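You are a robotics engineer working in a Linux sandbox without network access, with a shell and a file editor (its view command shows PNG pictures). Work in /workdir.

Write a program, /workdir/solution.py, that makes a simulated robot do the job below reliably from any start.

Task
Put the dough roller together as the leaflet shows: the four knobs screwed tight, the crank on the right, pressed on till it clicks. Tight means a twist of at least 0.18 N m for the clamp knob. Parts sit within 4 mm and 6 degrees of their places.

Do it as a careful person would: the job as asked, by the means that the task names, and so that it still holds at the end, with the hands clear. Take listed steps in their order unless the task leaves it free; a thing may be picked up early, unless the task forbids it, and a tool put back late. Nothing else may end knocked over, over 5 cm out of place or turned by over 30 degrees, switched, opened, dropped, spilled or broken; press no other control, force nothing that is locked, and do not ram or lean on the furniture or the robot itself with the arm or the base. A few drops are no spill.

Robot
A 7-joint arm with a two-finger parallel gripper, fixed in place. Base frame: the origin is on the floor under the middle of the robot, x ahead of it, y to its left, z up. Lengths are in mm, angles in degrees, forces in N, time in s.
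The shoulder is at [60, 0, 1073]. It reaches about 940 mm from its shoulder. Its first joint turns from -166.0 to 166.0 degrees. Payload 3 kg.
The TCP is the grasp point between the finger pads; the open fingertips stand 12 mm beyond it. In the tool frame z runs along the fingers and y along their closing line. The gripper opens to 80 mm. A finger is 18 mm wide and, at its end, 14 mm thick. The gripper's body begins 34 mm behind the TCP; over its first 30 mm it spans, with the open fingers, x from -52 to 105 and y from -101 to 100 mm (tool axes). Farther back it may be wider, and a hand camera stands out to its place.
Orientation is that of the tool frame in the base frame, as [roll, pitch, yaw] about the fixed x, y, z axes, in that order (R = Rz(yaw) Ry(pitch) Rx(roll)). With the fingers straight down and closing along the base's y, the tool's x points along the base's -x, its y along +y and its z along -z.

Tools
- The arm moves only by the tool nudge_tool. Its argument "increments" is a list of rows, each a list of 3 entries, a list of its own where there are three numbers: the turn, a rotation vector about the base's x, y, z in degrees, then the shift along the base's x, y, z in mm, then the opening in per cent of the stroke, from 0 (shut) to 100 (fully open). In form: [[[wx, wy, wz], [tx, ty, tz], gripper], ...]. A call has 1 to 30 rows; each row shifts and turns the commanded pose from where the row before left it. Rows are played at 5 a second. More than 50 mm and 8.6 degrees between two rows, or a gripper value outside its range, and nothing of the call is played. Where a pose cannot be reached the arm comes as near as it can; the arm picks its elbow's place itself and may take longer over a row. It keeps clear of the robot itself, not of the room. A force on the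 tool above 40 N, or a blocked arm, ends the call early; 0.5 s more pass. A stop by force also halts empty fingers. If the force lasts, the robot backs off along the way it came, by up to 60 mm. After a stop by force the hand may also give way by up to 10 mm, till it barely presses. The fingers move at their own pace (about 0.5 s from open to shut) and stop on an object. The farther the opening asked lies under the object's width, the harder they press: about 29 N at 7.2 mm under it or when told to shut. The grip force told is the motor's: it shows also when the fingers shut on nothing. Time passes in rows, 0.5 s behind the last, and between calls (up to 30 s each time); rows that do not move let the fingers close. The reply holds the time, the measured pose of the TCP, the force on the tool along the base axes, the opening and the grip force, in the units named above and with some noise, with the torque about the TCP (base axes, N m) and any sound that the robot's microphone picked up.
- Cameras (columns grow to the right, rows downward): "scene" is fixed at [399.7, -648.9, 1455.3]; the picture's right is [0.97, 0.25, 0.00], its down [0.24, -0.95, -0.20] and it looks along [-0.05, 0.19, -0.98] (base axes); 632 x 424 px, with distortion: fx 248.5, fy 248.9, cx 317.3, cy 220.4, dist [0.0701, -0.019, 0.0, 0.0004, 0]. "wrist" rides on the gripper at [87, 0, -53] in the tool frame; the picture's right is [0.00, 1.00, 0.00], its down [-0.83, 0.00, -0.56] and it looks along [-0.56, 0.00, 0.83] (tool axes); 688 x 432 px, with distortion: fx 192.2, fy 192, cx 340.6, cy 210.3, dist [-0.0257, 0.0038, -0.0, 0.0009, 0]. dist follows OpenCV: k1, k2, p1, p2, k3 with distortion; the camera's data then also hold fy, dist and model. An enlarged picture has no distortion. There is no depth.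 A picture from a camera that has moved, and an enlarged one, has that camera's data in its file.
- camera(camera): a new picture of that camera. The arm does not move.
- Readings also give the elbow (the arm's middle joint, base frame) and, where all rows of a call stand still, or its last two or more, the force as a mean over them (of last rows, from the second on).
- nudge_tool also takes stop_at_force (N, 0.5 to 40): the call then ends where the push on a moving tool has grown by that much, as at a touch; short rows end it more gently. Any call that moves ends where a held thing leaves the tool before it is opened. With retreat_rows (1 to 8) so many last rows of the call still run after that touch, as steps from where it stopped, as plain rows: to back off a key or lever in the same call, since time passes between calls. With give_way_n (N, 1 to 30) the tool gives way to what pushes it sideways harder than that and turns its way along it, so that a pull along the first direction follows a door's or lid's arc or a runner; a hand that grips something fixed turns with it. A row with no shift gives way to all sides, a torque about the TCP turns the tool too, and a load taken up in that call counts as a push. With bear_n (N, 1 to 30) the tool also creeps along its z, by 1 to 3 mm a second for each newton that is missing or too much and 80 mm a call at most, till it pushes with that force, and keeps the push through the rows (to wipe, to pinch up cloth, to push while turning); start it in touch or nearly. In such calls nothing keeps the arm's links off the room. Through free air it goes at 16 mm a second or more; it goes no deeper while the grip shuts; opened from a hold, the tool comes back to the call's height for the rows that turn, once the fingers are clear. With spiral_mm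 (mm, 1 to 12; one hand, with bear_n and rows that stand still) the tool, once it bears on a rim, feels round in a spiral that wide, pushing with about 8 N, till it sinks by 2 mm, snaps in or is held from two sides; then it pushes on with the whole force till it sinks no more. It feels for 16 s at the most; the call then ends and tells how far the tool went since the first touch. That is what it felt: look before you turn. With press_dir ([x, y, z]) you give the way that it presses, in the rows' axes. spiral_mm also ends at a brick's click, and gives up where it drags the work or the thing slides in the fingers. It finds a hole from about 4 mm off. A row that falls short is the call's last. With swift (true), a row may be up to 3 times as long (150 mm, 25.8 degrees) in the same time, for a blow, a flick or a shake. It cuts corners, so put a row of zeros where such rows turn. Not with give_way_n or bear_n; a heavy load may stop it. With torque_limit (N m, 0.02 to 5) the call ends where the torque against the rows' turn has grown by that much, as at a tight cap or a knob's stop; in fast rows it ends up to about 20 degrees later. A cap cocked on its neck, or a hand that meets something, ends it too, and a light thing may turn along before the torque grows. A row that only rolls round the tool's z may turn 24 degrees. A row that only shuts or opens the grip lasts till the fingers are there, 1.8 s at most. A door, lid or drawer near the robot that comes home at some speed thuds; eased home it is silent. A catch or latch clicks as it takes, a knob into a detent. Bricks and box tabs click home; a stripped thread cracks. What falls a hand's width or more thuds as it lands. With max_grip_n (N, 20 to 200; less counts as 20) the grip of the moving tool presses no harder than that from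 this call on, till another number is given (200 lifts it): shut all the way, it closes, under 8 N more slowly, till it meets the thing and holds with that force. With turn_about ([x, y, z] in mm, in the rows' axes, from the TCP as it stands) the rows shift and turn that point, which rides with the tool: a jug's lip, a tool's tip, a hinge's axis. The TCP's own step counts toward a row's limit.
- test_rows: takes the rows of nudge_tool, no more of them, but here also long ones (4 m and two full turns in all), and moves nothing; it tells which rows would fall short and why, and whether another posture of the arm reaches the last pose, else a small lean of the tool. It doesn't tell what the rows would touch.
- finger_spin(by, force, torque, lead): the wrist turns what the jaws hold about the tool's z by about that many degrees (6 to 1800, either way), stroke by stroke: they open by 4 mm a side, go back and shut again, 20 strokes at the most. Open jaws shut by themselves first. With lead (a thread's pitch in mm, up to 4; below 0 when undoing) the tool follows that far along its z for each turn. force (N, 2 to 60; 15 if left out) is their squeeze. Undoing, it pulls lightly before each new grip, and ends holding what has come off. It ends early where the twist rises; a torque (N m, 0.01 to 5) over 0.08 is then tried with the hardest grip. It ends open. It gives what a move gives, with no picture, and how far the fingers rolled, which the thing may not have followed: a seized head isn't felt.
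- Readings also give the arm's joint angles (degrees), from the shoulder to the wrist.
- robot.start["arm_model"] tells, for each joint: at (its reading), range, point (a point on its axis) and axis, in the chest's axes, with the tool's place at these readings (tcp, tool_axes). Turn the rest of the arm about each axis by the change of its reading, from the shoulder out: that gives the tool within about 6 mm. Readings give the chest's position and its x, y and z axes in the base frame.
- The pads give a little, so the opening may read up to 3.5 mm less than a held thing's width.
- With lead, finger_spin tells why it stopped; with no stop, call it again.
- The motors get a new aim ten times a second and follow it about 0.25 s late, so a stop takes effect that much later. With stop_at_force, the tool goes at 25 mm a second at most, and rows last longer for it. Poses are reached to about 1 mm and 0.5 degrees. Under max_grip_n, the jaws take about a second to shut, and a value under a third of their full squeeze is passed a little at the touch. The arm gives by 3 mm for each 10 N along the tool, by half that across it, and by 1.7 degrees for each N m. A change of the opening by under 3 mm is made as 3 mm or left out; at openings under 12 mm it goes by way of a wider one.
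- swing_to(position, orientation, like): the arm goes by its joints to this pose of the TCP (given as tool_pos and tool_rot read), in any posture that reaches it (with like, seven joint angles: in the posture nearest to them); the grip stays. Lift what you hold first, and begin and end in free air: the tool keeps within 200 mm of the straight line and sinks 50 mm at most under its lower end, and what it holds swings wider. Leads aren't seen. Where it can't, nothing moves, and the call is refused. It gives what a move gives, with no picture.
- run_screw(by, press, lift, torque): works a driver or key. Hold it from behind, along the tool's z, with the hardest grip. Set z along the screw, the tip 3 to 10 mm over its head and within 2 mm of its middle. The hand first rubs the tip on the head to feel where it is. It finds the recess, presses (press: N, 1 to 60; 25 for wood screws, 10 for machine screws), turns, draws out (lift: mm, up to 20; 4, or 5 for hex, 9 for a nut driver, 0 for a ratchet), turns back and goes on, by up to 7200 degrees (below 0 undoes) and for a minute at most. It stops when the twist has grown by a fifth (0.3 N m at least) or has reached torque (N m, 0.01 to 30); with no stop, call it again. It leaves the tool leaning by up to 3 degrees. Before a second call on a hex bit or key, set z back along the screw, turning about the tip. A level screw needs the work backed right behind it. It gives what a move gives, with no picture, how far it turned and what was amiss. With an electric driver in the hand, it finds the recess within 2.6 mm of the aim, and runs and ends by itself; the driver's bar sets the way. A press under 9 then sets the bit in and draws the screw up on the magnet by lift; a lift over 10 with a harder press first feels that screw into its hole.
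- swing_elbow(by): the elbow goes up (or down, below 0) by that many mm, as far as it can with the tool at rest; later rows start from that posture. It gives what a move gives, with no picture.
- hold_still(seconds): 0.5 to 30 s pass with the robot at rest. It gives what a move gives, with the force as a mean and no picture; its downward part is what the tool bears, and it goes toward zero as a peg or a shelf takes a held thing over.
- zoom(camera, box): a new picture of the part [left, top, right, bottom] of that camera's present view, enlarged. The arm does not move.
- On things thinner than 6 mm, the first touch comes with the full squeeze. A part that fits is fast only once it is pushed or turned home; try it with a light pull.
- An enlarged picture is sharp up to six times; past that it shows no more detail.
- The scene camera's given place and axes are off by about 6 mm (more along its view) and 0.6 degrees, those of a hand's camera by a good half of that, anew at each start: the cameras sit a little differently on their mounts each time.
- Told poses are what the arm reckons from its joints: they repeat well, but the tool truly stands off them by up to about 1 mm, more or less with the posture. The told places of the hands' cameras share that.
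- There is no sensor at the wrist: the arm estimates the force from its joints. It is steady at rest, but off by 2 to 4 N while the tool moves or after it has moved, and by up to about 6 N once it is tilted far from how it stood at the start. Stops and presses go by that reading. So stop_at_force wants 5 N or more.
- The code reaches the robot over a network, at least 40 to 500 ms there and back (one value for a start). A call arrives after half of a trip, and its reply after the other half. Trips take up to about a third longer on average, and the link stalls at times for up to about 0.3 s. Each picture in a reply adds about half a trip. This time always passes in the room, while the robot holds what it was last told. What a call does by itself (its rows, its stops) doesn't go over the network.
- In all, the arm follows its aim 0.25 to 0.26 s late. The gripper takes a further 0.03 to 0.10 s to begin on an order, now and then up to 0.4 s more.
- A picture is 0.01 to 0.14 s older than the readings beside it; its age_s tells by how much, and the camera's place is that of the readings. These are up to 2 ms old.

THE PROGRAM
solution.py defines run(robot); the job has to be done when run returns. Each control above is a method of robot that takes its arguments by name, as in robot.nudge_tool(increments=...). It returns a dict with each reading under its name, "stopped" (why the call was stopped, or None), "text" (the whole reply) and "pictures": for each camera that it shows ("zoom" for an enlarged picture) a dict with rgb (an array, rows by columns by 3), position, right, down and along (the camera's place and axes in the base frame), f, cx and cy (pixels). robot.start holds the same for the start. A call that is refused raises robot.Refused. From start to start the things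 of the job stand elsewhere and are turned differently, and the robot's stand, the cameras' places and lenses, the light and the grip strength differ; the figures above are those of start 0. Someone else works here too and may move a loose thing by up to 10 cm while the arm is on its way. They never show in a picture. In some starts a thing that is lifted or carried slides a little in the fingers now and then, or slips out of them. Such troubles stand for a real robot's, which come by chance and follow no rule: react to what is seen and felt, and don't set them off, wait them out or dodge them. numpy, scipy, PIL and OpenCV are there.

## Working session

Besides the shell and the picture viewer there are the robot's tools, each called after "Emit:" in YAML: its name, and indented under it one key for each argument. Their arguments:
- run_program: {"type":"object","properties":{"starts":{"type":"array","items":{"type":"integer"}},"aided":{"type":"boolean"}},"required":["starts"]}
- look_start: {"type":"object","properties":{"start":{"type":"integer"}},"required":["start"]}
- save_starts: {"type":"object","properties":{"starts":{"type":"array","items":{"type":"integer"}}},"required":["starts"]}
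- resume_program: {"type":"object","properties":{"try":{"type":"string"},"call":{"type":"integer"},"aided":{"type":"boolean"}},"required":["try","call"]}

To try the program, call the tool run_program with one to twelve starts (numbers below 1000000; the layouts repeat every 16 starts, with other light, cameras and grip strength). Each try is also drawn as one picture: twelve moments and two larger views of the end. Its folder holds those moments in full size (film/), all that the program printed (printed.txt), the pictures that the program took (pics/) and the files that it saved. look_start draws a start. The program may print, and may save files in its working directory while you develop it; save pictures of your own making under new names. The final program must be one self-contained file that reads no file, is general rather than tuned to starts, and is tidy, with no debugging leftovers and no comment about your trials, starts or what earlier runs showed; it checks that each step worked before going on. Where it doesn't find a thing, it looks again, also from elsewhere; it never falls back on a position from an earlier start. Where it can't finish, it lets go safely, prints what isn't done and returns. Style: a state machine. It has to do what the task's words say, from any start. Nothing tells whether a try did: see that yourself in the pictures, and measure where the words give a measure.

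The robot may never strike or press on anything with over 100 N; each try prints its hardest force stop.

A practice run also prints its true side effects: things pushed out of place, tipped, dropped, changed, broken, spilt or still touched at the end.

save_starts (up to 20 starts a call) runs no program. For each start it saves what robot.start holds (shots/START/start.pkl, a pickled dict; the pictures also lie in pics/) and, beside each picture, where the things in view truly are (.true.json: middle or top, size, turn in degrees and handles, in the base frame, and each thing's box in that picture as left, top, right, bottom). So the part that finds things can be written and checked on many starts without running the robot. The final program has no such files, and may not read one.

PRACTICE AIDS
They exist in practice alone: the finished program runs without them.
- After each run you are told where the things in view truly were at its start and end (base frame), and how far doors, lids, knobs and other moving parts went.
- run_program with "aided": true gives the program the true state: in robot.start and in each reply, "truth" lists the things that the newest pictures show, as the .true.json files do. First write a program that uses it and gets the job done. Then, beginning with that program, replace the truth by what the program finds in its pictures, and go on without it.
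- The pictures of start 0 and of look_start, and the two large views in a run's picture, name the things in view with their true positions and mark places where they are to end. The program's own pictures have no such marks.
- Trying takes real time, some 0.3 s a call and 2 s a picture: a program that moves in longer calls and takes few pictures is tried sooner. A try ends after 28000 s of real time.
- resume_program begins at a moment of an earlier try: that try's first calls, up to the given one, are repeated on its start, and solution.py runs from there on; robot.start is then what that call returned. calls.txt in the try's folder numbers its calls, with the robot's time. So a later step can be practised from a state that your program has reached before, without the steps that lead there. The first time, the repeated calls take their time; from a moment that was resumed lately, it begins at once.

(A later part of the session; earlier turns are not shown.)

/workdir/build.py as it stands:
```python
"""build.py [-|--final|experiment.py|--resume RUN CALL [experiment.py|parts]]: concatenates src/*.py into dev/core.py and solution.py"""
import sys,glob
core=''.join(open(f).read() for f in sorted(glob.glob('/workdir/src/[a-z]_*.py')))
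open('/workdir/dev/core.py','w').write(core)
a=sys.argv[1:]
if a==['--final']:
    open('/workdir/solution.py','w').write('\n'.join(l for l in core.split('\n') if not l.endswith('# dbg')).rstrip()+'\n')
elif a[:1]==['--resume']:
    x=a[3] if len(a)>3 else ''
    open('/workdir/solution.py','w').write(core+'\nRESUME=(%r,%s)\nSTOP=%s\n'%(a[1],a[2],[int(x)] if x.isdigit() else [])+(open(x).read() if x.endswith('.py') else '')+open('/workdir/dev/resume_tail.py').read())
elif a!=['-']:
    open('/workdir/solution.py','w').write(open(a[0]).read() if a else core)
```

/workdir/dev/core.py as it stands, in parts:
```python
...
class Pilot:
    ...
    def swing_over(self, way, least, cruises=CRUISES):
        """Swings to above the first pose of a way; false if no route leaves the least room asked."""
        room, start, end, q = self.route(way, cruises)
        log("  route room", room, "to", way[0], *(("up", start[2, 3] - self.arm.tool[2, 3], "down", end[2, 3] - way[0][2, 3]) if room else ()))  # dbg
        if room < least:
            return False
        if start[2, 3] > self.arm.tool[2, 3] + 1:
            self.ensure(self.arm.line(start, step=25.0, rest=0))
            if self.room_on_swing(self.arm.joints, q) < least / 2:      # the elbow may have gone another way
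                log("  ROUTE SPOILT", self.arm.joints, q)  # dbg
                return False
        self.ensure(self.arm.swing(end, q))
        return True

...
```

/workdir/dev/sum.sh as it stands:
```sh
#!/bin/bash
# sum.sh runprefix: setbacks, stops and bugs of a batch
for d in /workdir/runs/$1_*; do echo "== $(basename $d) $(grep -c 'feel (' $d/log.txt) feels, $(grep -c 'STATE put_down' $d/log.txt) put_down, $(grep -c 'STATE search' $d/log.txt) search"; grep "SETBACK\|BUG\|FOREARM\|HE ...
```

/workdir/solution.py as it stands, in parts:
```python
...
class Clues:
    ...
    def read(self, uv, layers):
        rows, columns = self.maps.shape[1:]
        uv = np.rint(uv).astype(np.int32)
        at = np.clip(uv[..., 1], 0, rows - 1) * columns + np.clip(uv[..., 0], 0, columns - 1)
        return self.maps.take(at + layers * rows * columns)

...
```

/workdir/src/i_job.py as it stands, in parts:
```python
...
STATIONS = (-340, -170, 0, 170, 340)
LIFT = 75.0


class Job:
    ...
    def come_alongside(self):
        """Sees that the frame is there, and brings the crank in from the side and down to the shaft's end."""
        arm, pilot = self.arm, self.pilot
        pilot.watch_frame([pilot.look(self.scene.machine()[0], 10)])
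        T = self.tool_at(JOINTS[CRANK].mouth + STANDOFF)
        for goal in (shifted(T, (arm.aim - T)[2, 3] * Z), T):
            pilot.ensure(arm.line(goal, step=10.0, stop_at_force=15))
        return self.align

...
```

```bash
cd /workdir; bash dev/sum.sh 065; for d in runs/065_*; do echo "== $d"; awk '/examined knob/{buf=""} {buf=buf "\n" $0} END{print buf}' $d/log.txt | awk '/STATE carry/{p=1} p' | grep "STATE come\|  frame s\|entered\|examined crank" | sed -E 's/ cpu.*//' | tr '\n' ';' | tr -s ' ' | cut -c1-420; echo; done
```

```text
== 065_start118 6 feels, 0 put_down, 0 search
== 065_start73 5 feels, 0 put_down, 0 search
SETBACK the top block isn't home
  FOREARM 23.60 (-92.80 61.60 13.30 85.40 -7.40 -9.80 -10.40)
== 065_start74 3 feels, 0 put_down, 0 search
== 065_start77 5 feels, 0 put_down, 0 search
== 065_start78 4 feels, 0 put_down, 1 search
SETBACK the fingers didn't close on the knob
== 065_start81 0 feels, 0 put_down, 0 search
  FOREARM 27.57 (46.50 35.20 2.00 119.60 -2.30 26.10 -169.10)
SETBACK the knob didn't catch the thread
== 065_start82 0 feels, 0 put_down, 0 search
== 065_start84 10 feels, 0 put_down, 1 search
SETBACK the fingers didn't close on the top block
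  FOREARM 28.23 (26.90 27.20 -3.40 135.70 2.90 17.00 -28.20)
  FOREARM 29.45 (23.80 31.20 3.00 127.90 -4.00 21.20 -112.30)
== 065_start85 0 feels, 0 put_down, 2 search
SETBACK the knob has moved
SETBACK the crank has slipped out of the fingers
== 065_start86 0 feels, 0 put_down, 0 search
  FOREARM 29.63 (-64.30 35.10 -2.00 119.40 2.80 25.40 -62.70)
SETBACK the top block isn't home
== 065_start92 0 feels, 0 put_down, 1 search
SETBACK the crank has slipped out of the fingers
  FOREARM 21.56 (41.70 64.30 -3.60 62.10 1.30 59.20 64.60)
== 065_start95 12 feels, 1 put_down, 0 search
== runs/065_start118
STATE come_alongside 1298.20; frame s0.81/m127/n1 (-0.51 0.66 0.13) (0.81 0.64 0.59); entered -4.74 (-1.60 -2.20 0.30) None; frame s0.83/m186/n2 (0.36 -0.25 -0.11) (0.83 0.83 0.46); examined crank s0.82/m209/n2 (-0.71 -0.19 -0.14) 0.46 ;

== runs/065_start73
STATE come_alongside 1385.00; frame s0.83/m139/n1 (0.31 0.25 0.12) (0.83 0.76 0.81); entered -4.58 (1.10 0.00 0.40) None; frame s0.72/m124/n2 (-0.21 0.01 -0.23) (0.72 0.39 0.66); examined crank s0.84/m250/n2 (-0.59 0.31 0.20) 0.47 ;

== runs/065_start74
STATE come_alongside 1395.40; frame s0.81/m132/n1 (0.11 -0.07 0.07) (0.81 0.75 0.57); entered -3.67 (-0.90 0.10 -3.40) None; frame s0.86/m166/n2 (-0.17 0.08 0.02) (0.86 0.45 0.40); examined crank s0.87/m236/n2 (-0.67 0.04 0.21) 0.34 ;

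== runs/065_start77
STATE come_alongside 1417.00; frame s0.66/m68/n1 (-0.68 -0.41 -0.05) (0.66 0.66 0.41); entered -4.08 (-0.10 1.00 0.10) None; frame s0.82/m365/n2 (0.84 0.37 -0.02) (0.82 0.78 0.80); examined crank s0.78/m227/n2 (-0.34 0.09 -0.12) 0.42 ;

== runs/065_start78
STATE come_alongside 1400.20; frame s0.66/m85/n1 (0.66 0.13 -0.19) (0.66 0.40 0.58); entered -3.32 (-0.50 -1.90 -3.00) None; frame s0.78/m169/n2 (-0.41 -0.45 0.09) (0.78 0.75 0.77); examined crank s0.75/m217/n2 (-0.86 -0.22 -0.54) 0.61 ;

== runs/065_start81
STATE come_alongside 1473.90; frame s0.00/m-0/n0 (0.00 0.00 0.00) (0.00 0.00 0.00); entered -2.92 (6.30 -0.30 2.00) None; frame s0.80/m78/n1 (-0.08 0.12 -0.14) (0.80 0.48 0.59); examined crank s0.79/m176/n2 (-0.55 0.45 -0.55) 0.57 ;

== runs/065_start82
STATE come_alongside 1418.10; frame s0.56/m39/n1 (-0.41 0.13 -0.13) (0.56 0.31 0.33); entered -4.01 (-0.20 0.40 0.10) None; frame s0.74/m157/n2 (-0.37 -0.18 -0.02) (0.74 0.71 0.72); examined crank s0.71/m187/n2 (-0.53 -0.12 -0.15) 0.48 ;

== runs/065_start84
STATE come_alongside 1507.10; frame s0.00/m-0/n0 (0.00 0.00 0.00) (0.00 0.00 0.00); entered -3.03 (1.70 0.10 -1.20) None; frame s0.80/m128/n2 (0.29 0.18 -0.05) (0.80 0.44 0.42); examined crank s0.76/m162/n2 (-0.93 0.57 -0.38) 0.73 ;

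== runs/065_start85
STATE come_alongside 1617.50; frame s0.00/m-0/n0 (0.00 0.00 0.00) (0.00 0.00 0.00); entered -4.15 (-2.00 1.30 -2.40) None; frame s0.90/m555/n2 (0.13 0.47 0.02) (0.90 0.89 0.66); examined crank s0.84/m211/n2 (-0.83 -0.51 0.05) 0.40 ;

== runs/065_start86
STATE come_alongside 1355.90; frame s0.85/m162/n1 (-0.18 -0.12 0.13) (0.85 0.84 0.65); entered -4.30 (0.50 0.30 1.30) None; frame s0.82/m191/n2 (0.14 0.62 -0.02) (0.82 0.83 0.45); examined crank s0.83/m222/n2 (-0.82 -0.15 -0.05) 0.52 ;

== runs/065_start92
STATE come_alongside 1455.90; frame s0.00/m-0/n0 (0.00 0.00 0.00) (0.00 0.00 0.00);STATE come_alongside 1510.80; frame s0.00/m-0/n0 (0.00 0.00 0.00) (0.00 0.00 0.00); entered -4.04 (0.90 -1.70 -1.20) None; frame s0.89/m293/n2 (-0.62 0.47 0.03) (0.89 0.60 0.58); examined crank s0.86/m216/n2 (-0.30 -0.04 -0.69) 0.80 ;

== runs/065_start95
STATE come_alongside 1509.00; frame s0.00/m-0/n0 (0.00 0.00 0.00) (0.00 0.00 0.00); entered -2.09 (6.80 1.00 -1.80) None; frame s0.76/m55/n1 (0.48 0.19 -0.04) (0.76 0.42 0.53); examined crank s0.85/m197/n2 (-0.78 0.47 -0.97) 0.33 ;
```

View /workdir/runs/065_start85/film.png

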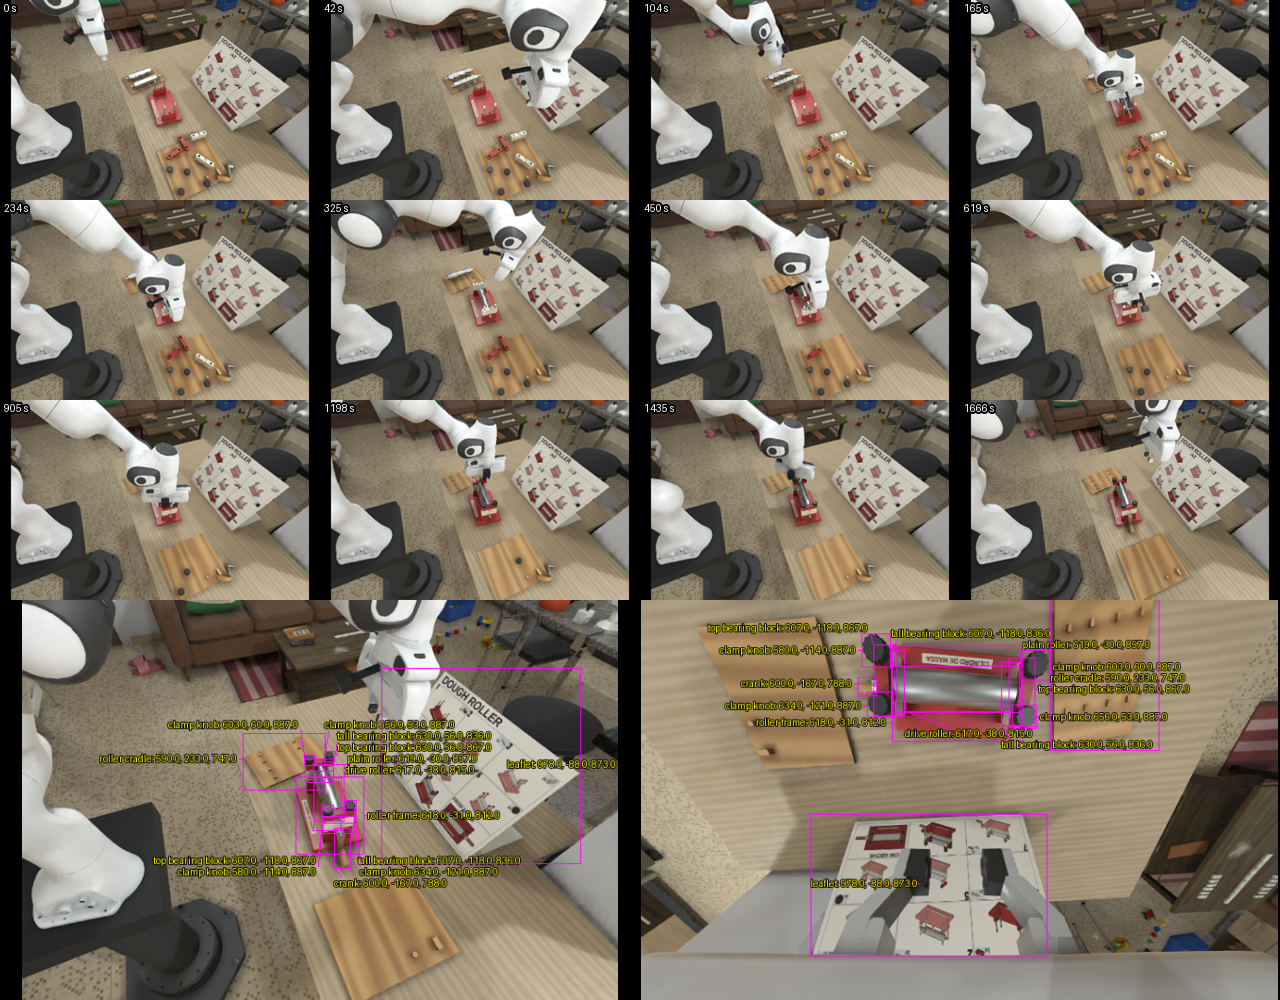

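```bash
cd /workdir; for d in runs/062_*; do echo -n "$d "; awk '/examined knob/{buf=""} {buf=buf "\n" $0} END{print buf}' $d/log.txt | awk '/STATE carry/{p=1} p' | grep -m1 "  frame s" | cut -c1-40; done; for r in 85 92; do echo == $r; awk '/examined knob/{buf=""} {buf=buf "\n" $0} END{print buf}' runs/065_start$r/log.txt | awk '/STATE pick/{p=1} p' | grep "STATE\|SETBACK\|HEARD\|route\|gripped" | sed -E 's/ cpu.*//; s/route room//' | tr '\n' ';' | tr -s ' ' | cut -c1-1500; echo; done; grep -c "HEARD heard: snap" runs/065_*/log.txt | tr '\n' ' '
```

```text
runs/062_start74   frame s0.91/m187/n1 (-0.05 -0.59 -0.08
runs/062_start77   frame s0.64/m89/n1 (0.18 -0.07 0.04)  
runs/062_start78   frame s0.69/m124/n1 (0.89 -0.45 0.01) 
runs/062_start80   frame s0.63/m82/n1 (0.15 -0.68 0.02)  
runs/062_start81   frame s0.00/m-0/n0 (-0.11 -0.27 -0.09)
runs/062_start82   frame s0.63/m80/n1 (0.11 -0.08 0.01)  
runs/062_start85   frame s0.72/m124/n1 (-0.12 -0.23 0.08)
runs/062_start86   frame s0.90/m188/n1 (-0.54 0.05 0.01) 
runs/062_start88   frame s0.70/m115/n1 (-0.13 -0.19 -0.10
runs/062_start91   frame s0.00/m-0/n0 (0.14 -0.15 -0.03) 
runs/062_start92   frame s0.86/m141/n1 (-0.66 -0.55 0.24)
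runs/062_start95   frame s0.00/m-0/n0 (0.07 -0.20 -0.05) 
== 85
STATE pick 1532.10; 25.00 to [701.6 -460.8 830.1 | 179.6 -3.7 -121.6] up 17.76 down 94.00; gripped (0.11 -1.01 -0.67) 57.40 of 56.30;STATE lift 1553.60;STATE carry 1557.30; 25.00 to [639.4 -304.5 807.6 | 179.5 15.2 -7.7] up 0.00 down 30.89;SETBACK the crank has slipped out of the fingers;STATE recover 1561.10;STATE next_step 1562.50;STATE search 1562.50; 25.00 to [660.1 -433.5 978.0 | -180.0 15.0 -121.2] up 85.29 down 0.00; 25.00 to [742.8 -296.7 964.0 | -180.0 -25.0 -121.2] up 0.00 down 0.00;STATE choose 1571.30; 25.00 to [730.0 -304.4 882.7 | 180.0 -25.0 -121.2] up 0.00 down 42.04; 25.00 to [678.5 -389.5 909.2 | -180.0 15.0 -121.2] up 42.06 down 15.52;STATE pick 1584.10; 25.00 to [662.0 -399.8 828.2 | 177.6 0.5 124.5] up 14.72 down 95.82; gripped (-0.64 -0.39 -0.12) 19.00 of 20;STATE lift 1609.90;STATE carry 1613.70; 25.00 to [527.7 -288.4 820.6 | 179.0 0.2 82.7] up 0.00 down 12.50;STATE come_alongside 1617.50;STATE align 1624.90;STATE slide_on 1628.90;STATE click_on 1634.40; HEARD heard: snap;STATE release 1639.50;STATE check 1644.50; 25.00 to [649.8 -122.4 939.1 | -180.0 -25.0 -152.6] up 77.44 down 25.65; 25.00 to [561.5 -168.2 965.6 | -180.0 15.0 -152.6] up 0.00 down 0.00;STATE done 1656.40;STATE next_step 1656.40;STATE finish 1656.40; 25.00 to [723.9 -35.4 1063.0 | 180.0 -10.0 176.8] up 0.00 down 0.00;

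== 92
STATE pick 1419.90; 25.00 to [730.8 246.9 823.2 | -174.2 11.9 -26.4] up 48.43 down 102.48; gripped (-0.02 0.30 -0.15) 18.80 of 20;STATE lift 1445.30;STATE carry 1448.60; 25.00 to [639.5 419.0 819.0 | -179.7 0.1 145.1] up 0.14 down 16.72;STATE come_alongside 1455.90;SETBACK the crank has slipped out of the fingers;STATE recover 1458.40;STATE next_step 1459.60;STATE search 1459.60; 25.00 to [646.3 346.3 963.6 | -180.0 -25.0 128.9] up 88.31 down 0.00; 25.00 to [523.3 430.1 977.6 | -180.0 15.0 173.9] up 0.00 down 0.00;STATE choose 1467.80; 25.00 to [633.8 499.5 903.0 | 180.0 15.0 175.3] up 0.00 down 20.32; 25.00 to [644.9 484.4 903.0 | -180.0 15.0 -94.7] up 20.18 down 20.35;STATE pick 1481.30; 25.00 to [642.3 475.4 824.9 | -173.9 -0.3 154.7] up 22.28 down 100.22; gripped (-0.34 0.63 -0.42) 18.80 of 20;STATE lift 1503.60;STATE carry 1507.00; 25.00 to [570.4 330.5 817.1 | 179.8 -0.3 145.4] up 0.58 down 18.48;STATE come_alongside 1510.80;STATE align 1517.90;STATE slide_on 1521.50;STATE click_on 1526.70; HEARD heard: snap;STATE release 1530.80;STATE check 1535.60; 25.00 to [566.1 430.0 937.0 | -180.0 -25.0 -179.4] up 42.61 down 0.00; 25.00 to [470.1 419.5 963.6 | -180.0 15.0 -134.4] up 0.00 down 0.00;STATE done 1544.50;STATE next_step 1544.50;STATE finish 1544.50; 25.00 to [436.2 619.8 1062.0 | -180.0 -10.0 -121.3] up 0.00 down 0.00;

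runs/065_start118/log.txt:1 runs/065_start73/log.txt:1 runs/065_start74/log.txt:1 runs/065_start77/log.txt:1 runs/065_start78/log.txt:1 runs/065_start81/log.txt:1 runs/065_start82/log.txt:1 runs/065_start84/log.txt:1 runs/065_start85/log.txt:1 runs/065_start86/log.txt:1 runs/065_start92/log.txt:1 runs/065_start95/log.txt:1 
```

```bash
cd /workdir; python3 - <<'E'
p='src/i_job.py'; s=open(p).read()
def rep(a,b):
    global s
    assert s.count(a)==1,a
    s=s.replace(a,b)
rep('"""Sees that the frame is there, and brings the crank in from the side and down to the shaft\'s end."""','"""Measures the frame if it is in view, and brings the crank gently in and down to the shaft\'s end."""')
rep("LIFT = 75.0\n","LIFT = 75.0                                             # a part is first lifted this far\n")
open(p,'w').write(s)
E
python3 build.py --final; python3 dev/lint.py; python3 -c "import solution"; grep -c "dbg\|open(" solution.py; cp solution.py dev/final_v7.py; md5sum solution.py; diff dev/final_v6.py solution.py
```

```text
long lines []
undefined set()
open/dbg []
0
de9b79d74a0d4c2d3044d762336bb5a4  solution.py
1820a1821
> LIFT = 75.0                                             # a part is first lifted this far
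2026c2027
<         pilot.ensure(arm.line(shifted(start, 75 * Z), step=15.0))
---
>         pilot.ensure(arm.line(shifted(start, LIFT * Z), step=15.0))
2030c2031
<         """Sees how the part sits in the fingers, brings it above its place and sees that the frame is there."""
---
>         """Sees how the part sits in the fingers, brings it near its place and sees that the frame is there."""
2037c2038,2042
<         T = plan.tool_for(self.insertion.seat, pilot.held, JOINTS[self.shape].mouth + STANDOFF)
---
>         T = self.tool_at(JOINTS[self.shape].mouth + STANDOFF)
>         if self.shape is CRANK and lowest(pilot.riders(arm.tool)[1]) < scene.level + STUD_TOP:
>             beside = shifted(T, 100 * self.way_out())       # it goes on from the side, so it may stay low
>             if pilot.swing_over((beside, T, self.insertion.end), AMPLE_ROOM, (LIFT, 1.5 * LIFT)):
>                 return self.come_alongside
2040a2046,2054
>         return self.align
> 
>     def come_alongside(self):
>         """Measures the frame if it is in view, and brings the crank gently in and down to the shaft's end."""
>         arm, pilot = self.arm, self.pilot
>         pilot.watch_frame([pilot.look(self.scene.machine()[0], 10)])
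>         T = self.tool_at(JOINTS[CRANK].mouth + STANDOFF)
>         for goal in (shifted(T, (arm.aim - T)[2, 3] * Z), T):
>             pilot.ensure(arm.line(goal, step=10.0, stop_at_force=15))
```

Emit:
run_program:
  starts: [128,129,130,131,132,133,134,135,136,137,138,139]

```text
start 128: the program ran to its end; ended at 1598 s after 520 calls; force stops 0; side effects: none; picture: runs/066_start128/film.png
truly, at the start (base frame, mm): roller frame middle [440.0, -440.0, 812.0], turned -34.0 degrees; drive roller middle [698.0, -292.0, 768.0], turned -124.0 degrees; plain roller middle [735.0, -221.0, 768.0], turned -124.0 degrees; tall bearing block middle [345.0, -602.0, 769.0], turned 80.0 degrees; top bearing block middle [274.0, -528.0, 758.0], turned -141.0 degrees; tall bearing block middle [352.0, -728.0, 769.0], turned 115.0 degrees; top bearing block middle [225.0, -552.0, 758.0], turned -105.0 degrees; clamp knob middle [197.0, -602.0, 758.0], turned -135.0 degrees; clamp knob middle [159.0, -640.0, 758.0], turned -135.0 degrees; clamp knob middle [273.0, -651.0, 758.0], turned -180.0 degrees; clamp knob middle [200.0, -681.0, 758.0], turned -135.0 degrees; crank middle [241.0, -718.0, 759.0], turned 149.0 degrees
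truly, at the end (base frame, mm): roller frame middle [440.0, -440.0, 812.0], turned -34.0 degrees; drive roller middle [446.0, -445.0, 815.0], turned 56.0 degrees; plain roller middle [441.0, -441.0, 857.0], turned 56.0 degrees; tall bearing block middle [512.0, -490.0, 836.0], turned 146.0 degrees; top bearing block middle [367.0, -390.0, 867.0], turned 145.0 degrees; tall bearing block middle [367.0, -391.0, 836.0], turned -34.0 degrees; top bearing block middle [513.0, -490.0, 867.0], turned -34.0 degrees; clamp knob middle [497.0, -512.0, 887.0], turned 113.0 degrees; clamp knob middle [528.0, -467.0, 887.0], turned -128.0 degrees; clamp knob middle [352.0, -413.0, 887.0], turned -130.0 degrees; clamp knob middle [382.0, -368.0, 887.0], turned 115.0 degrees; crank middle [556.0, -515.0, 788.0], turned 56.0 degrees; parts board middle [283.0, -651.0, 751.0], turned -135.0 degrees; leaflet middle [841.0, -607.0, 873.0], turned -135.0 degrees
truly, parts that move: kitchen light switch slides from 0 (shut) to 4 (open) mm: -0 at the start, -0 to -0 on the way, -0 at the end
The dough roller is assembled.

start 129: the program ran to its end; ended at 1428 s after 549 calls; force stops 0; side effects: none; picture: runs/066_start129/film.png
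truly, at the start (base frame, mm): roller frame middle [153.0, 430.0, 812.0], turned -19.0 degrees; drive roller middle [-148.0, 499.0, 768.0], turned 15.0 degrees; plain roller middle [-223.0, 470.0, 768.0], turned 15.0 degrees; tall bearing block middle [388.0, 593.0, 761.0], turned 84.0 degrees; top bearing block middle [443.0, 505.0, 758.0], turned 25.0 degrees; tall bearing block middle [338.0, 481.0, 769.0], turned 143.0 degrees; top bearing block middle [384.0, 381.0, 758.0], turned 167.0 degrees; clamp knob middle [446.0, 358.0, 758.0], turned 4.0 degrees; clamp knob middle [513.0, 341.0, 758.0], turned -72.0 degrees; clamp knob middle [438.0, 431.0, 758.0], turned -95.0 degrees; clamp knob middle [496.0, 420.0, 758.0], turned 4.0 degrees; crank middle [532.0, 549.0, 752.0], turned 135.0 degrees; parts board middle [413.0, 451.0, 751.0], turned 4.0 degrees; roller cradle middle [-188.0, 490.0, 747.0], turned 15.0 degrees
truly, at the end (base frame, mm): roller frame middle [152.0, 428.0, 812.0], turned -18.0 degrees; drive roller middle [159.0, 426.0, 815.0], turned 72.0 degrees; plain roller middle [151.0, 428.0, 857.0], turned 72.0 degrees; tall bearing block middle [235.0, 400.0, 836.0], turned 161.0 degrees; top bearing block middle [235.0, 401.0, 867.0], turned 161.0 degrees; tall bearing block middle [69.0, 456.0, 836.0], turned 162.0 degrees; top bearing block middle [68.0, 456.0, 867.0], turned 161.0 degrees; clamp knob middle [244.0, 426.0, 887.0], turned 74.0 degrees; clamp knob middle [227.0, 375.0, 887.0], turned -91.0 degrees; clamp knob middle [77.0, 482.0, 887.0], turned 1.0 degrees; clamp knob middle [60.0, 431.0, 887.0], turned -30.0 degrees; crank middle [285.0, 390.0, 788.0], turned 72.0 degrees; leaflet middle [43.0, 839.0, 873.0], turned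 -2.0 degrees; parts board middle [413.0, 451.0, 751.0], turned 4.0 degrees
truly, parts that move: kitchen light switch slides from 0 (shut) to 4 (open) mm: -0 at the start, -0 to -0 on the way, -0 at the end
Setback: the knob has moved
Setback: the crank isn't home
The dough roller is assembled.

start 130: the program ran to its end; ended at 1568 s after 525 calls; force stops 0; side effects: none; picture: runs/066_start130/film.png
truly, at the start (base frame, mm): roller frame middle [440.0, 429.0, 812.0], turned -48.0 degrees; drive roller middle [312.0, 633.0, 768.0], turned -42.0 degrees; plain roller middle [246.0, 679.0, 768.0], turned -42.0 degrees; tall bearing block middle [745.0, 264.0, 769.0], turned -44.0 degrees; top bearing block middle [587.0, 262.0, 758.0], turned -45.0 degrees; tall bearing block middle [774.0, 368.0, 766.0], turned -15.0 degrees; top bearing block middle [645.0, 327.0, 758.0], turned -95.0 degrees; clamp knob middle [640.0, 134.0, 758.0], turned -126.0 degrees; clamp knob middle [709.0, 130.0, 758.0], turned -91.0 degrees; clamp knob middle [699.0, 283.0, 758.0], turned -82.0 degrees; clamp knob middle [759.0, 147.0, 750.0], turned 48.0 degrees; crank middle [808.0, 252.0, 759.0], turned -127.0 degrees; parts board middle [686.0, 247.0, 751.0], turned -45.0 degrees
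truly, at the end (base frame, mm): roller frame middle [439.0, 427.0, 812.0], turned -48.0 degrees; drive roller middle [445.0, 421.0, 815.0], turned 42.0 degrees; plain roller middle [439.0, 428.0, 857.0], turned 42.0 degrees; tall bearing block middle [380.0, 493.0, 836.0], turned 132.0 degrees; top bearing block middle [498.0, 362.0, 867.0], turned -48.0 degrees; tall bearing block middle [498.0, 361.0, 836.0], turned -48.0 degrees; top bearing block middle [380.0, 493.0, 867.0], turned -48.0 degrees; clamp knob middle [400.0, 511.0, 887.0], turned -67.0 degrees; clamp knob middle [478.0, 344.0, 887.0], turned 123.0 degrees; clamp knob middle [518.0, 380.0, 887.0], turned 135.0 degrees; clamp knob middle [360.0, 475.0, 887.0], turned -47.0 degrees; crank middle [534.0, 327.0, 788.0], turned 42.0 degrees; leaflet middle [749.0, 740.0, 873.0], turned -45.0 degrees; roller cradle middle [282.0, 660.0, 747.0], turned -42.0 degrees; parts board middle [686.0, 247.0, 751.0], turned -45.0 degrees
The dough roller is assembled.

start 131: the program ran to its end; ended at 1400 s after 541 calls; force stops 0; side effects: none; picture: runs/066_start131/film.png
truly, at the start (base frame, mm): roller frame middle [559.0, 29.0, 812.0], turned 114.0 degrees; drive roller middle [601.0, 306.0, 768.0], turned -86.0 degrees; plain roller middle [586.0, 386.0, 768.0], turned -86.0 degrees; tall bearing block middle [761.0, -219.0, 765.0], turned 142.0 degrees; top bearing block middle [550.0, -180.0, 758.0], turned -90.0 degrees; tall bearing block middle [701.0, -295.0, 769.0], turned 83.0 degrees; top bearing block middle [570.0, -239.0, 758.0], turned -75.0 degrees; clamp knob middle [515.0, -286.0, 758.0], turned -90.0 degrees; clamp knob middle [515.0, -340.0, 758.0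], turned -90.0 degrees; clamp knob middle [573.0, -286.0, 758.0], turned -90.0 degrees; clamp knob middle [573.0, -340.0, 758.0], turned -90.0 degrees; crank middle [727.0, -359.0, 755.0], turned -122.0 degrees; parts board middle [610.0, -260.0, 751.0], turned -90.0 degrees
truly, at the end (base frame, mm): roller frame middle [559.0, 29.0, 812.0], turned 114.0 degrees; drive roller middle [556.0, 36.0, 815.0], turned -156.0 degrees; plain roller middle [559.0, 29.0, 857.0], turned 24.0 degrees; tall bearing block middle [595.0, -51.0, 836.0], turned 114.0 degrees; top bearing block middle [523.0, 109.0, 867.0], turned -66.0 degrees; tall bearing block middle [523.0, 109.0, 836.0], turned 114.0 degrees; top bearing block middle [595.0, -51.0, 867.0], turned -66.0 degrees; clamp knob middle [548.0, 120.0, 887.0], turned -92.0 degrees; clamp knob middle [498.0, 98.0, 887.0], turned -34.0 degrees; clamp knob middle [570.0, -63.0, 887.0], turned -29.0 degrees; clamp knob middle [620.0, -40.0, 887.0], turned 85.0 degrees; crank middle [501.0, 154.0, 788.0], turned -156.0 degrees; leaflet middle [996.0, 69.0, 873.0], turned -84.0 degrees; parts board middle [610.0, -260.0, 751.0], turned -90.0 degrees
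truly, parts that move: kitchen light switch slides from 0 (shut) to 4 (open) mm: -0 at the start, -0 to -0 on the way, -0 at the end
Setback: the fingers didn't close on the top block
The dough roller is assembled.

start 132: the program ran to its end; ended at 1428 s after 549 calls; force stops 0; side effects: none; picture: runs/066_start132/film.png
truly, at the start (base frame, mm): roller frame middle [359.0, 354.0, 812.0], turned -49.0 degrees; drive roller middle [185.0, 587.0, 768.0], turned -55.0 degrees; plain roller middle [132.0, 648.0, 768.0], turned -55.0 degrees; tall bearing block middle [575.0, 250.0, 769.0], turned 70.0 degrees; top bearing block middle [478.0, 228.0, 758.0], turned -41.0 degrees; tall bearing block middle [652.0, 319.0, 769.0], turned -164.0 degrees; top bearing block middle [520.0, 192.0, 758.0], turned -41.0 degrees; clamp knob middle [544.0, 121.0, 758.0], turned -40.0 degrees; clamp knob middle [577.0, 97.0, 758.0], turned -41.0 degrees; clamp knob middle [586.0, 172.0, 758.0], turned -124.0 degrees; clamp knob middle [661.0, 168.0, 758.0], turned 45.0 degrees; crank middle [674.0, 204.0, 757.0], turned -12.0 degrees; parts board middle [578.0, 221.0, 751.0], turned -41.0 degrees
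truly, at the end (base frame, mm): roller frame middle [359.0, 354.0, 812.0], turned -49.0 degrees; drive roller middle [364.0, 348.0, 815.0], turned 41.0 degrees; plain roller middle [359.0, 354.0, 857.0], turned -139.0 degrees; tall bearing block middle [302.0, 420.0, 836.0], turned -49.0 degrees; top bearing block middle [302.0, 420.0, 867.0], turned -49.0 degrees; tall bearing block middle [416.0, 287.0, 836.0], turned 131.0 degrees; top bearing block middle [417.0, 287.0, 867.0], turned -49.0 degrees; clamp knob middle [321.0, 438.0, 887.0], turned -62.0 degrees; clamp knob middle [281.0, 403.0, 887.0], turned -152.0 degrees; clamp knob middle [436.0, 305.0, 887.0], turned -164.0 degrees; clamp knob middle [396.0, 270.0, 887.0], turned 100.0 degrees; crank middle [453.0, 253.0, 788.0], turned 41.0 degrees; parts board middle [578.0, 221.0, 751.0], turned -41.0 degrees; leaflet middle [566.0, 778.0, 873.0], turned -48.0 degrees
truly, parts that move: kitchen light switch slides from 0 (shut) to 4 (open) mm: -0 at the start, -0 to -0 on the way, -0 at the end
The dough roller is assembled.

start 133: the program ran to its end; ended at 1376 s after 522 calls; force stops 0; side effects: none; picture: runs/066_start133/film.png
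truly, at the start (base frame, mm): roller frame middle [620.0, -30.0, 812.0], turned -97.0 degrees; drive roller middle [595.0, 193.0, 768.0], turned -82.0 degrees; plain roller middle [574.0, 271.0, 768.0], turned -82.0 degrees; tall bearing block middle [697.0, -266.0, 769.0], turned -95.0 degrees; top bearing block middle [556.0, -296.0, 758.0], turned -82.0 degrees; tall bearing block middle [658.0, -377.0, 769.0], turned 33.0 degrees; top bearing block middle [618.0, -267.0, 758.0], turned -176.0 degrees; clamp knob middle [509.0, -350.0, 758.0], turned 3.0 degrees; clamp knob middle [515.0, -440.0, 758.0], turned -90.0 degrees; clamp knob middle [573.0, -386.0, 758.0], turned -90.0 degrees; clamp knob middle [625.0, -454.0, 758.0], turned 33.0 degrees; crank middle [720.0, -443.0, 756.0], turned -121.0 degrees; parts board middle [610.0, -360.0, 751.0], turned -90.0 degrees
truly, at the end (base frame, mm): roller frame middle [619.0, -31.0, 812.0], turned -97.0 degrees; drive roller middle [618.0, -38.0, 815.0], turned -7.0 degrees; plain roller middle [619.0, -30.0, 857.0], turned -7.0 degrees; tall bearing block middle [609.0, -118.0, 836.0], turned -97.0 degrees; top bearing block middle [609.0, -117.0, 867.0], turned -97.0 degrees; tall bearing block middle [629.0, 57.0, 836.0], turned -97.0 degrees; top bearing block middle [630.0, 57.0, 867.0], turned -97.0 degrees; clamp knob middle [657.0, 54.0, 887.0], turned -81.0 degrees; clamp knob middle [636.0, -121.0, 887.0], turned 102.0 degrees; clamp knob middle [582.0, -115.0, 887.0], turned 111.0 degrees; clamp knob middle [603.0, 60.0, 887.0], turned 127.0 degrees; crank middle [606.0, -168.0, 788.0], turned -7.0 degrees; leaflet middle [978.0, -88.0, 873.0], turned -90.0 degrees; roller cradle middle [590.0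, 233.0, 747.0], turned -82.0 degrees
The dough roller is assembled.

start 134: the program ran to its end; ended at 1376 s after 513 calls; force stops 0; side effects: none; picture: runs/066_start134/film.png
truly, at the start (base frame, mm): roller frame middle [460.0, -390.0, 812.0], turned -158.0 degrees; drive roller middle [670.0, -260.0, 768.0], turned -133.0 degrees; plain roller middle [717.0, -195.0, 768.0], turned -133.0 degrees; tall bearing block middle [240.0, -657.0, 769.0], turned 40.0 degrees; top bearing block middle [290.0, -530.0, 758.0], turned -96.0 degrees; tall bearing block middle [327.0, -752.0, 765.0], turned 90.0 degrees; top bearing block middle [223.0, -555.0, 758.0], turned -135.0 degrees; clamp knob middle [162.0, -566.0, 758.0], turned -135.0 degrees; clamp knob middle [114.0, -610.0, 758.0], turned -56.0 degrees; clamp knob middle [289.0, -637.0, 758.0], turned 106.0 degrees; clamp knob middle [165.0, -646.0, 758.0], turned -135.0 degrees; crank middle [235.0, -709.0, 784.0], turned -45.0 degrees
truly, at the end (base frame, mm): roller frame middle [459.0, -389.0, 812.0], turned -159.0 degrees; drive roller middle [451.0, -391.0, 815.0], turned -69.0 degrees; plain roller middle [460.0, -388.0, 857.0], turned -69.0 degrees; tall bearing block middle [541.0, -356.0, 836.0], turned 21.0 degrees; top bearing block middle [541.0, -357.0, 867.0], turned -158.0 degrees; tall bearing block middle [376.0, -420.0, 836.0], turned -159.0 degrees; top bearing block middle [377.0, -420.0, 867.0], turned 21.0 degrees; clamp knob middle [531.0, -332.0, 887.0], turned 115.0 degrees; clamp knob middle [367.0, -395.0, 887.0], turned -8.0 degrees; clamp knob middle [551.0, -382.0, 887.0], turned 155.0 degrees; clamp knob middle [386.0, -446.0, 887.0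], turned 137.0 degrees; crank middle [330.0, -439.0, 788.0], turned -68.0 degrees; leaflet middle [800.0, -594.0, 873.0], turned -141.0 degrees; roller cradle middle [697.0, -232.0, 747.0], turned -132.0 degrees
The dough roller is assembled.

start 135: the program ran to its end; ended at 1455 s after 537 calls; force stops 0; side effects: none; picture: runs/066_start135/film.png
truly, at the start (base frame, mm): roller frame middle [519.0, -430.0, 812.0], turned 51.0 degrees; drive roller middle [735.0, -265.0, 768.0], turned -140.0 degrees; plain roller middle [790.0, -206.0, 768.0], turned -140.0 degrees; tall bearing block middle [421.0, -605.0, 769.0], turned -56.0 degrees; top bearing block middle [368.0, -552.0, 758.0], turned -135.0 degrees; tall bearing block middle [488.0, -748.0, 748.0], turned -136.0 degrees; top bearing block middle [329.0, -590.0, 758.0], turned -135.0 degrees; clamp knob middle [268.0, -602.0, 758.0], turned -135.0 degrees; clamp knob middle [202.0, -638.0, 758.0], turned -16.0 degrees; clamp knob middle [309.0, -643.0, 758.0], turned -135.0 degrees; clamp knob middle [237.0, -707.0, 750.0], turned -57.0 degrees; crank middle [301.0, -778.0, 752.0], turned -11.0 degrees
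truly, at the end (base frame, mm): roller frame middle [519.0, -429.0, 812.0], turned 51.0 degrees; drive roller middle [524.0, -423.0, 815.0], turned 141.0 degrees; plain roller middle [518.0, -430.0, 857.0], turned -39.0 degrees; tall bearing block middle [574.0, -360.0, 836.0], turned 51.0 degrees; top bearing block middle [574.0, -360.0, 867.0], turned 51.0 degrees; tall bearing block middle [464.0, -498.0, 836.0], turned 51.0 degrees; top bearing block middle [464.0, -498.0, 867.0], turned -129.0 degrees; clamp knob middle [485.0, -515.0, 887.0], turned 20.0 degrees; clamp knob middle [595.0, -378.0, 887.0], turned 104.0 degrees; clamp knob middle [553.0, -344.0, 887.0], turned -99.0 degrees; clamp knob middle [443.0, -481.0, 887.0], turned 121.0 degrees; crank middle [602.0, -320.0, 788.0], turned 141.0 degrees; leaflet middle [917.0, -633.0, 873.0], turned -143.0 degrees; parts board middle [354.0, -651.0, 751.0], turned -135.0 degrees; roller cradle middle [766.0, -239.0, 747.0], turned -140.0 degrees
truly, parts that move: kitchen light switch slides from 0 (shut) to 4 (open) mm: -0 at the start, -0 to -0 on the way, -0 at the end
The dough roller is assembled.

start 136: the program ran to its end; ended at 1503 s after 530 calls; force stops 0; side effects: none; picture: runs/066_start136/film.png
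truly, at the start (base frame, mm): roller frame middle [127.0, 584.0, 812.0], turned 164.0 degrees; drive roller middle [-100.0, 590.0, 768.0], turned -12.0 degrees; plain roller middle [-180.0, 599.0, 768.0], turned -12.0 degrees; tall bearing block middle [485.0, 716.0, 769.0], turned -155.0 degrees; top bearing block middle [377.0, 496.0, 758.0], turned -166.0 degrees; tall bearing block middle [372.0, 676.0, 769.0], turned -65.0 degrees; top bearing block middle [412.0, 581.0, 758.0], turned 63.0 degrees; clamp knob middle [481.0, 505.0, 758.0], turned -2.0 degrees; clamp knob middle [535.0, 504.0, 758.0], turned -2.0 degrees; clamp knob middle [490.0, 607.0, 758.0], turned 81.0 degrees; clamp knob middle [537.0, 562.0, 758.0], turned -2.0 degrees; crank middle [550.0, 675.0, 755.0], turned -100.0 degrees; roller cradle middle [-140.0, 600.0, 747.0], turned -12.0 degrees
truly, at the end (base frame, mm): roller frame middle [127.0, 583.0, 812.0], turned 164.0 degrees; drive roller middle [120.0, 584.0, 815.0], turned -105.0 degrees; plain roller middle [126.0, 584.0, 857.0], turned 74.0 degrees; tall bearing block middle [42.0, 606.0, 836.0], turned -15.0 degrees; top bearing block middle [42.0, 606.0, 867.0], turned 164.0 degrees; tall bearing block middle [212.0, 559.0, 836.0], turned 164.0 degrees; top bearing block middle [212.0, 559.0, 867.0], turned 164.0 degrees; clamp knob middle [205.0, 533.0, 887.0], turned 61.0 degrees; clamp knob middle [219.0, 585.0, 887.0], turned 139.0 degrees; clamp knob middle [50.0, 632.0, 887.0], turned 106.0 degrees; clamp knob middle [35.0, 580.0, 887.0], turned 32.0 degrees; crank middle [-6.0, 619.0, 788.0], turned 74.0 degrees; leaflet middle [222.0, 993.0, 873.0], turned -1.0 degrees; roller cradle middle [-140.0, 600.0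, 747.0], turned -12.0 degrees
truly, parts that move: kitchen light switch slides from 0 (shut) to 4 (open) mm: -0 at the start, -0 to -0 on the way, -0 at the end
The dough roller is assembled.

start 137: the program ran to its end; ended at 1509 s after 566 calls; force stops 0; side effects: none; picture: runs/066_start137/film.png
truly, at the start (base frame, mm): roller frame middle [348.0, -435.0, 812.0], turned 19.0 degrees; drive roller middle [591.0, -337.0, 768.0], turned -130.0 degrees; plain roller middle [635.0, -270.0, 768.0], turned -130.0 degrees; tall bearing block middle [271.0, -667.0, 769.0], turned -133.0 degrees; top bearing block middle [183.0, -586.0, 758.0], turned -133.0 degrees; tall bearing block middle [195.0, -711.0, 769.0], turned -138.0 degrees; top bearing block middle [291.0, -762.0, 756.0], turned 92.0 degrees; clamp knob middle [124.0, -611.0, 758.0], turned -138.0 degrees; clamp knob middle [48.0, -679.0, 758.0], turned -133.0 degrees; clamp knob middle [128.0, -679.0, 758.0], turned -133.0 degrees; clamp knob middle [99.0, -718.0, 758.0], turned -171.0 degrees; crank middle [163.0, -779.0, 784.0], turned -43.0 degrees
truly, at the end (base frame, mm): roller frame middle [347.0, -434.0, 812.0], turned 19.0 degrees; drive roller middle [355.0, -431.0, 815.0], turned -71.0 degrees; plain roller middle [348.0, -433.0, 857.0], turned -71.0 degrees; tall bearing block middle [264.0, -462.0, 836.0], turned -161.0 degrees; top bearing block middle [264.0, -462.0, 867.0], turned -161.0 degrees; tall bearing block middle [431.0, -405.0, 836.0], turned -161.0 degrees; top bearing block middle [430.0, -405.0, 867.0], turned 18.0 degrees; clamp knob middle [439.0, -431.0, 887.0], turned -163.0 degrees; clamp knob middle [272.0, -488.0,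 887.0], turned 166.0 degrees; clamp knob middle [255.0, -436.0, 887.0], turned 141.0 degrees; clamp knob middle [422.0, -380.0, 887.0], turned 125.0 degrees; crank middle [482.0, -400.0, 790.0], turned -71.0 degrees; leaflet middle [638.0, -752.0, 873.0], turned -129.0 degrees; parts board middle [172.0, -685.0, 751.0], turned -133.0 degrees; roller cradle middle [618.0, -307.0, 747.0], turned -130.0 degrees
Setback: the top block isn't home
Setback: the knob didn't catch the thread
Setback: the knob has moved
The dough roller is assembled.

start 138: the program ran to its end; ended at 1445 s after 544 calls; force stops 0; side effects: none; picture: runs/066_start138/film.png
truly, at the start (base frame, mm): roller frame middle [347.0, 467.0, 812.0], turned -50.0 degrees; drive roller middle [177.0, 647.0, 768.0], turned -54.0 degrees; plain roller middle [123.0, 706.0, 768.0], turned -54.0 degrees; tall bearing block middle [567.0, 317.0, 769.0], turned -22.0 degrees; top bearing block middle [445.0, 262.0, 758.0], turned -45.0 degrees; tall bearing block middle [609.0, 390.0, 761.0], turned 56.0 degrees; top bearing block middle [464.0, 228.0, 758.0], turned 142.0 degrees; clamp knob middle [481.0, 170.0, 758.0], turned -49.0 degrees; clamp knob middle [534.0, 124.0, 758.0], turned -45.0 degrees; clamp knob middle [588.0, 245.0, 758.0], turned 126.0 degrees; clamp knob middle [661.0, 181.0, 750.0], turned -45.0 degrees; crank middle [638.0, 235.0, 784.0], turned 45.0 degrees; parts board middle [544.0, 247.0, 751.0], turned -45.0 degrees
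truly, at the end (base frame, mm): roller frame middle [347.0, 466.0, 812.0], turned -51.0 degrees; drive roller middle [351.0, 460.0, 815.0], turned -141.0 degrees; plain roller middle [346.0, 467.0, 857.0], turned 40.0 degrees; tall bearing block middle [402.0, 398.0, 836.0], turned -51.0 degrees; top bearing block middle [290.0, 534.0, 867.0], turned -51.0 degrees; tall bearing block middle [290.0, 534.0, 836.0], turned 129.0 degrees; top bearing block middle [402.0, 399.0, 867.0], turned -51.0 degrees; clamp knob middle [270.0, 517.0, 887.0], turned -73.0 degrees; clamp knob middle [311.0, 551.0, 887.0], turned -77.0 degrees; clamp knob middle [382.0, 381.0, 887.0], turned -169.0 degrees; clamp knob middle [423.0, 415.0, 887.0], turned -169.0 degrees; crank middle [434.0, 359.0, 788.0], turned -141.0 degrees; leaflet middle [600.0, 746.0, 873.0], turned -35.0 degrees; roller cradle middle [154.0, 680.0, 747.0], turned -54.0 degrees
truly, parts that move: kitchen light switch slides from 0 (shut) to 4 (open) mm: -0 at the start, -0 to -0 on the way, -0 at the end
Setback: the top block isn't home
The dough roller is assembled.

start 139: the program ran to its end; ended at 1574 s after 560 calls; force stops 0; side effects: none; picture: runs/066_start139/film.png
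truly, at the start (base frame, mm): roller frame middle [242.0, 550.0, 812.0], turned 20.0 degrees; drive roller middle [101.0, 817.0, 768.0], turned -29.0 degrees; plain roller middle [27.0, 847.0, 768.0], turned -29.0 degrees; tall bearing block middle [476.0, 515.0, 769.0], turned -9.0 degrees; top bearing block middle [375.0, 403.0, 758.0], turned -45.0 degrees; tall bearing block middle [498.0, 449.0, 769.0], turned -45.0 degrees; top bearing block middle [448.0, 383.0, 758.0], turned 83.0 degrees; clamp knob middle [425.0, 303.0, 758.0], turned -45.0 degrees; clamp knob middle [483.0, 288.0, 758.0], turned 127.0 degrees; clamp knob middle [524.0, 404.0, 758.0], turned -19.0 degrees; clamp knob middle [594.0, 328.0, 750.0], turned -145.0 degrees; crank middle [613.0, 411.0, 759.0], turned 131.0 degrees; parts board middle [474.0, 389.0, 751.0], turned -45.0 degrees
truly, at the end (base frame, mm): roller frame middle [242.0, 549.0, 812.0], turned 19.0 degrees; drive roller middle [250.0, 552.0, 815.0], turned 109.0 degrees; plain roller middle [243.0, 550.0, 857.0], turned 109.0 degrees; tall bearing block middle [160.0, 520.0, 836.0], turned 19.0 degrees; top bearing block middle [160.0, 520.0, 867.0], turned 19.0 degrees; tall bearing block middle [325.0, 578.0, 836.0], turned 19.0 degrees; top bearing block middle [325.0, 579.0, 867.0], turned -160.0 degrees; clamp knob middle [316.0, 604.0, 887.0], turned -107.0 degrees; clamp knob middle [150.0, 546.0, 887.0], turned -61.0 degrees; clamp knob middle [334.0, 553.0, 887.0], turned -137.0 degrees; clamp knob middle [168.0, 495.0, 887.0], turned 99.0 degrees; crank middle [372.0, 598.0, 788.0], turned 109.0 degrees; leaflet middle [573.0, 827.0, 873.0], turned -51.0 degrees; roller cradle middle [66.0, 837.0,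 747.0], turned -29.0 degrees
truly, parts that move: kitchen light switch slides from 0 (shut) to 4 (open) mm: -0 at the start, -0 to -0 on the way, -0 at the end
Setback: the top block has slipped out of the fingers
Setback: the top block isn't home
The dough roller is assembled.
```

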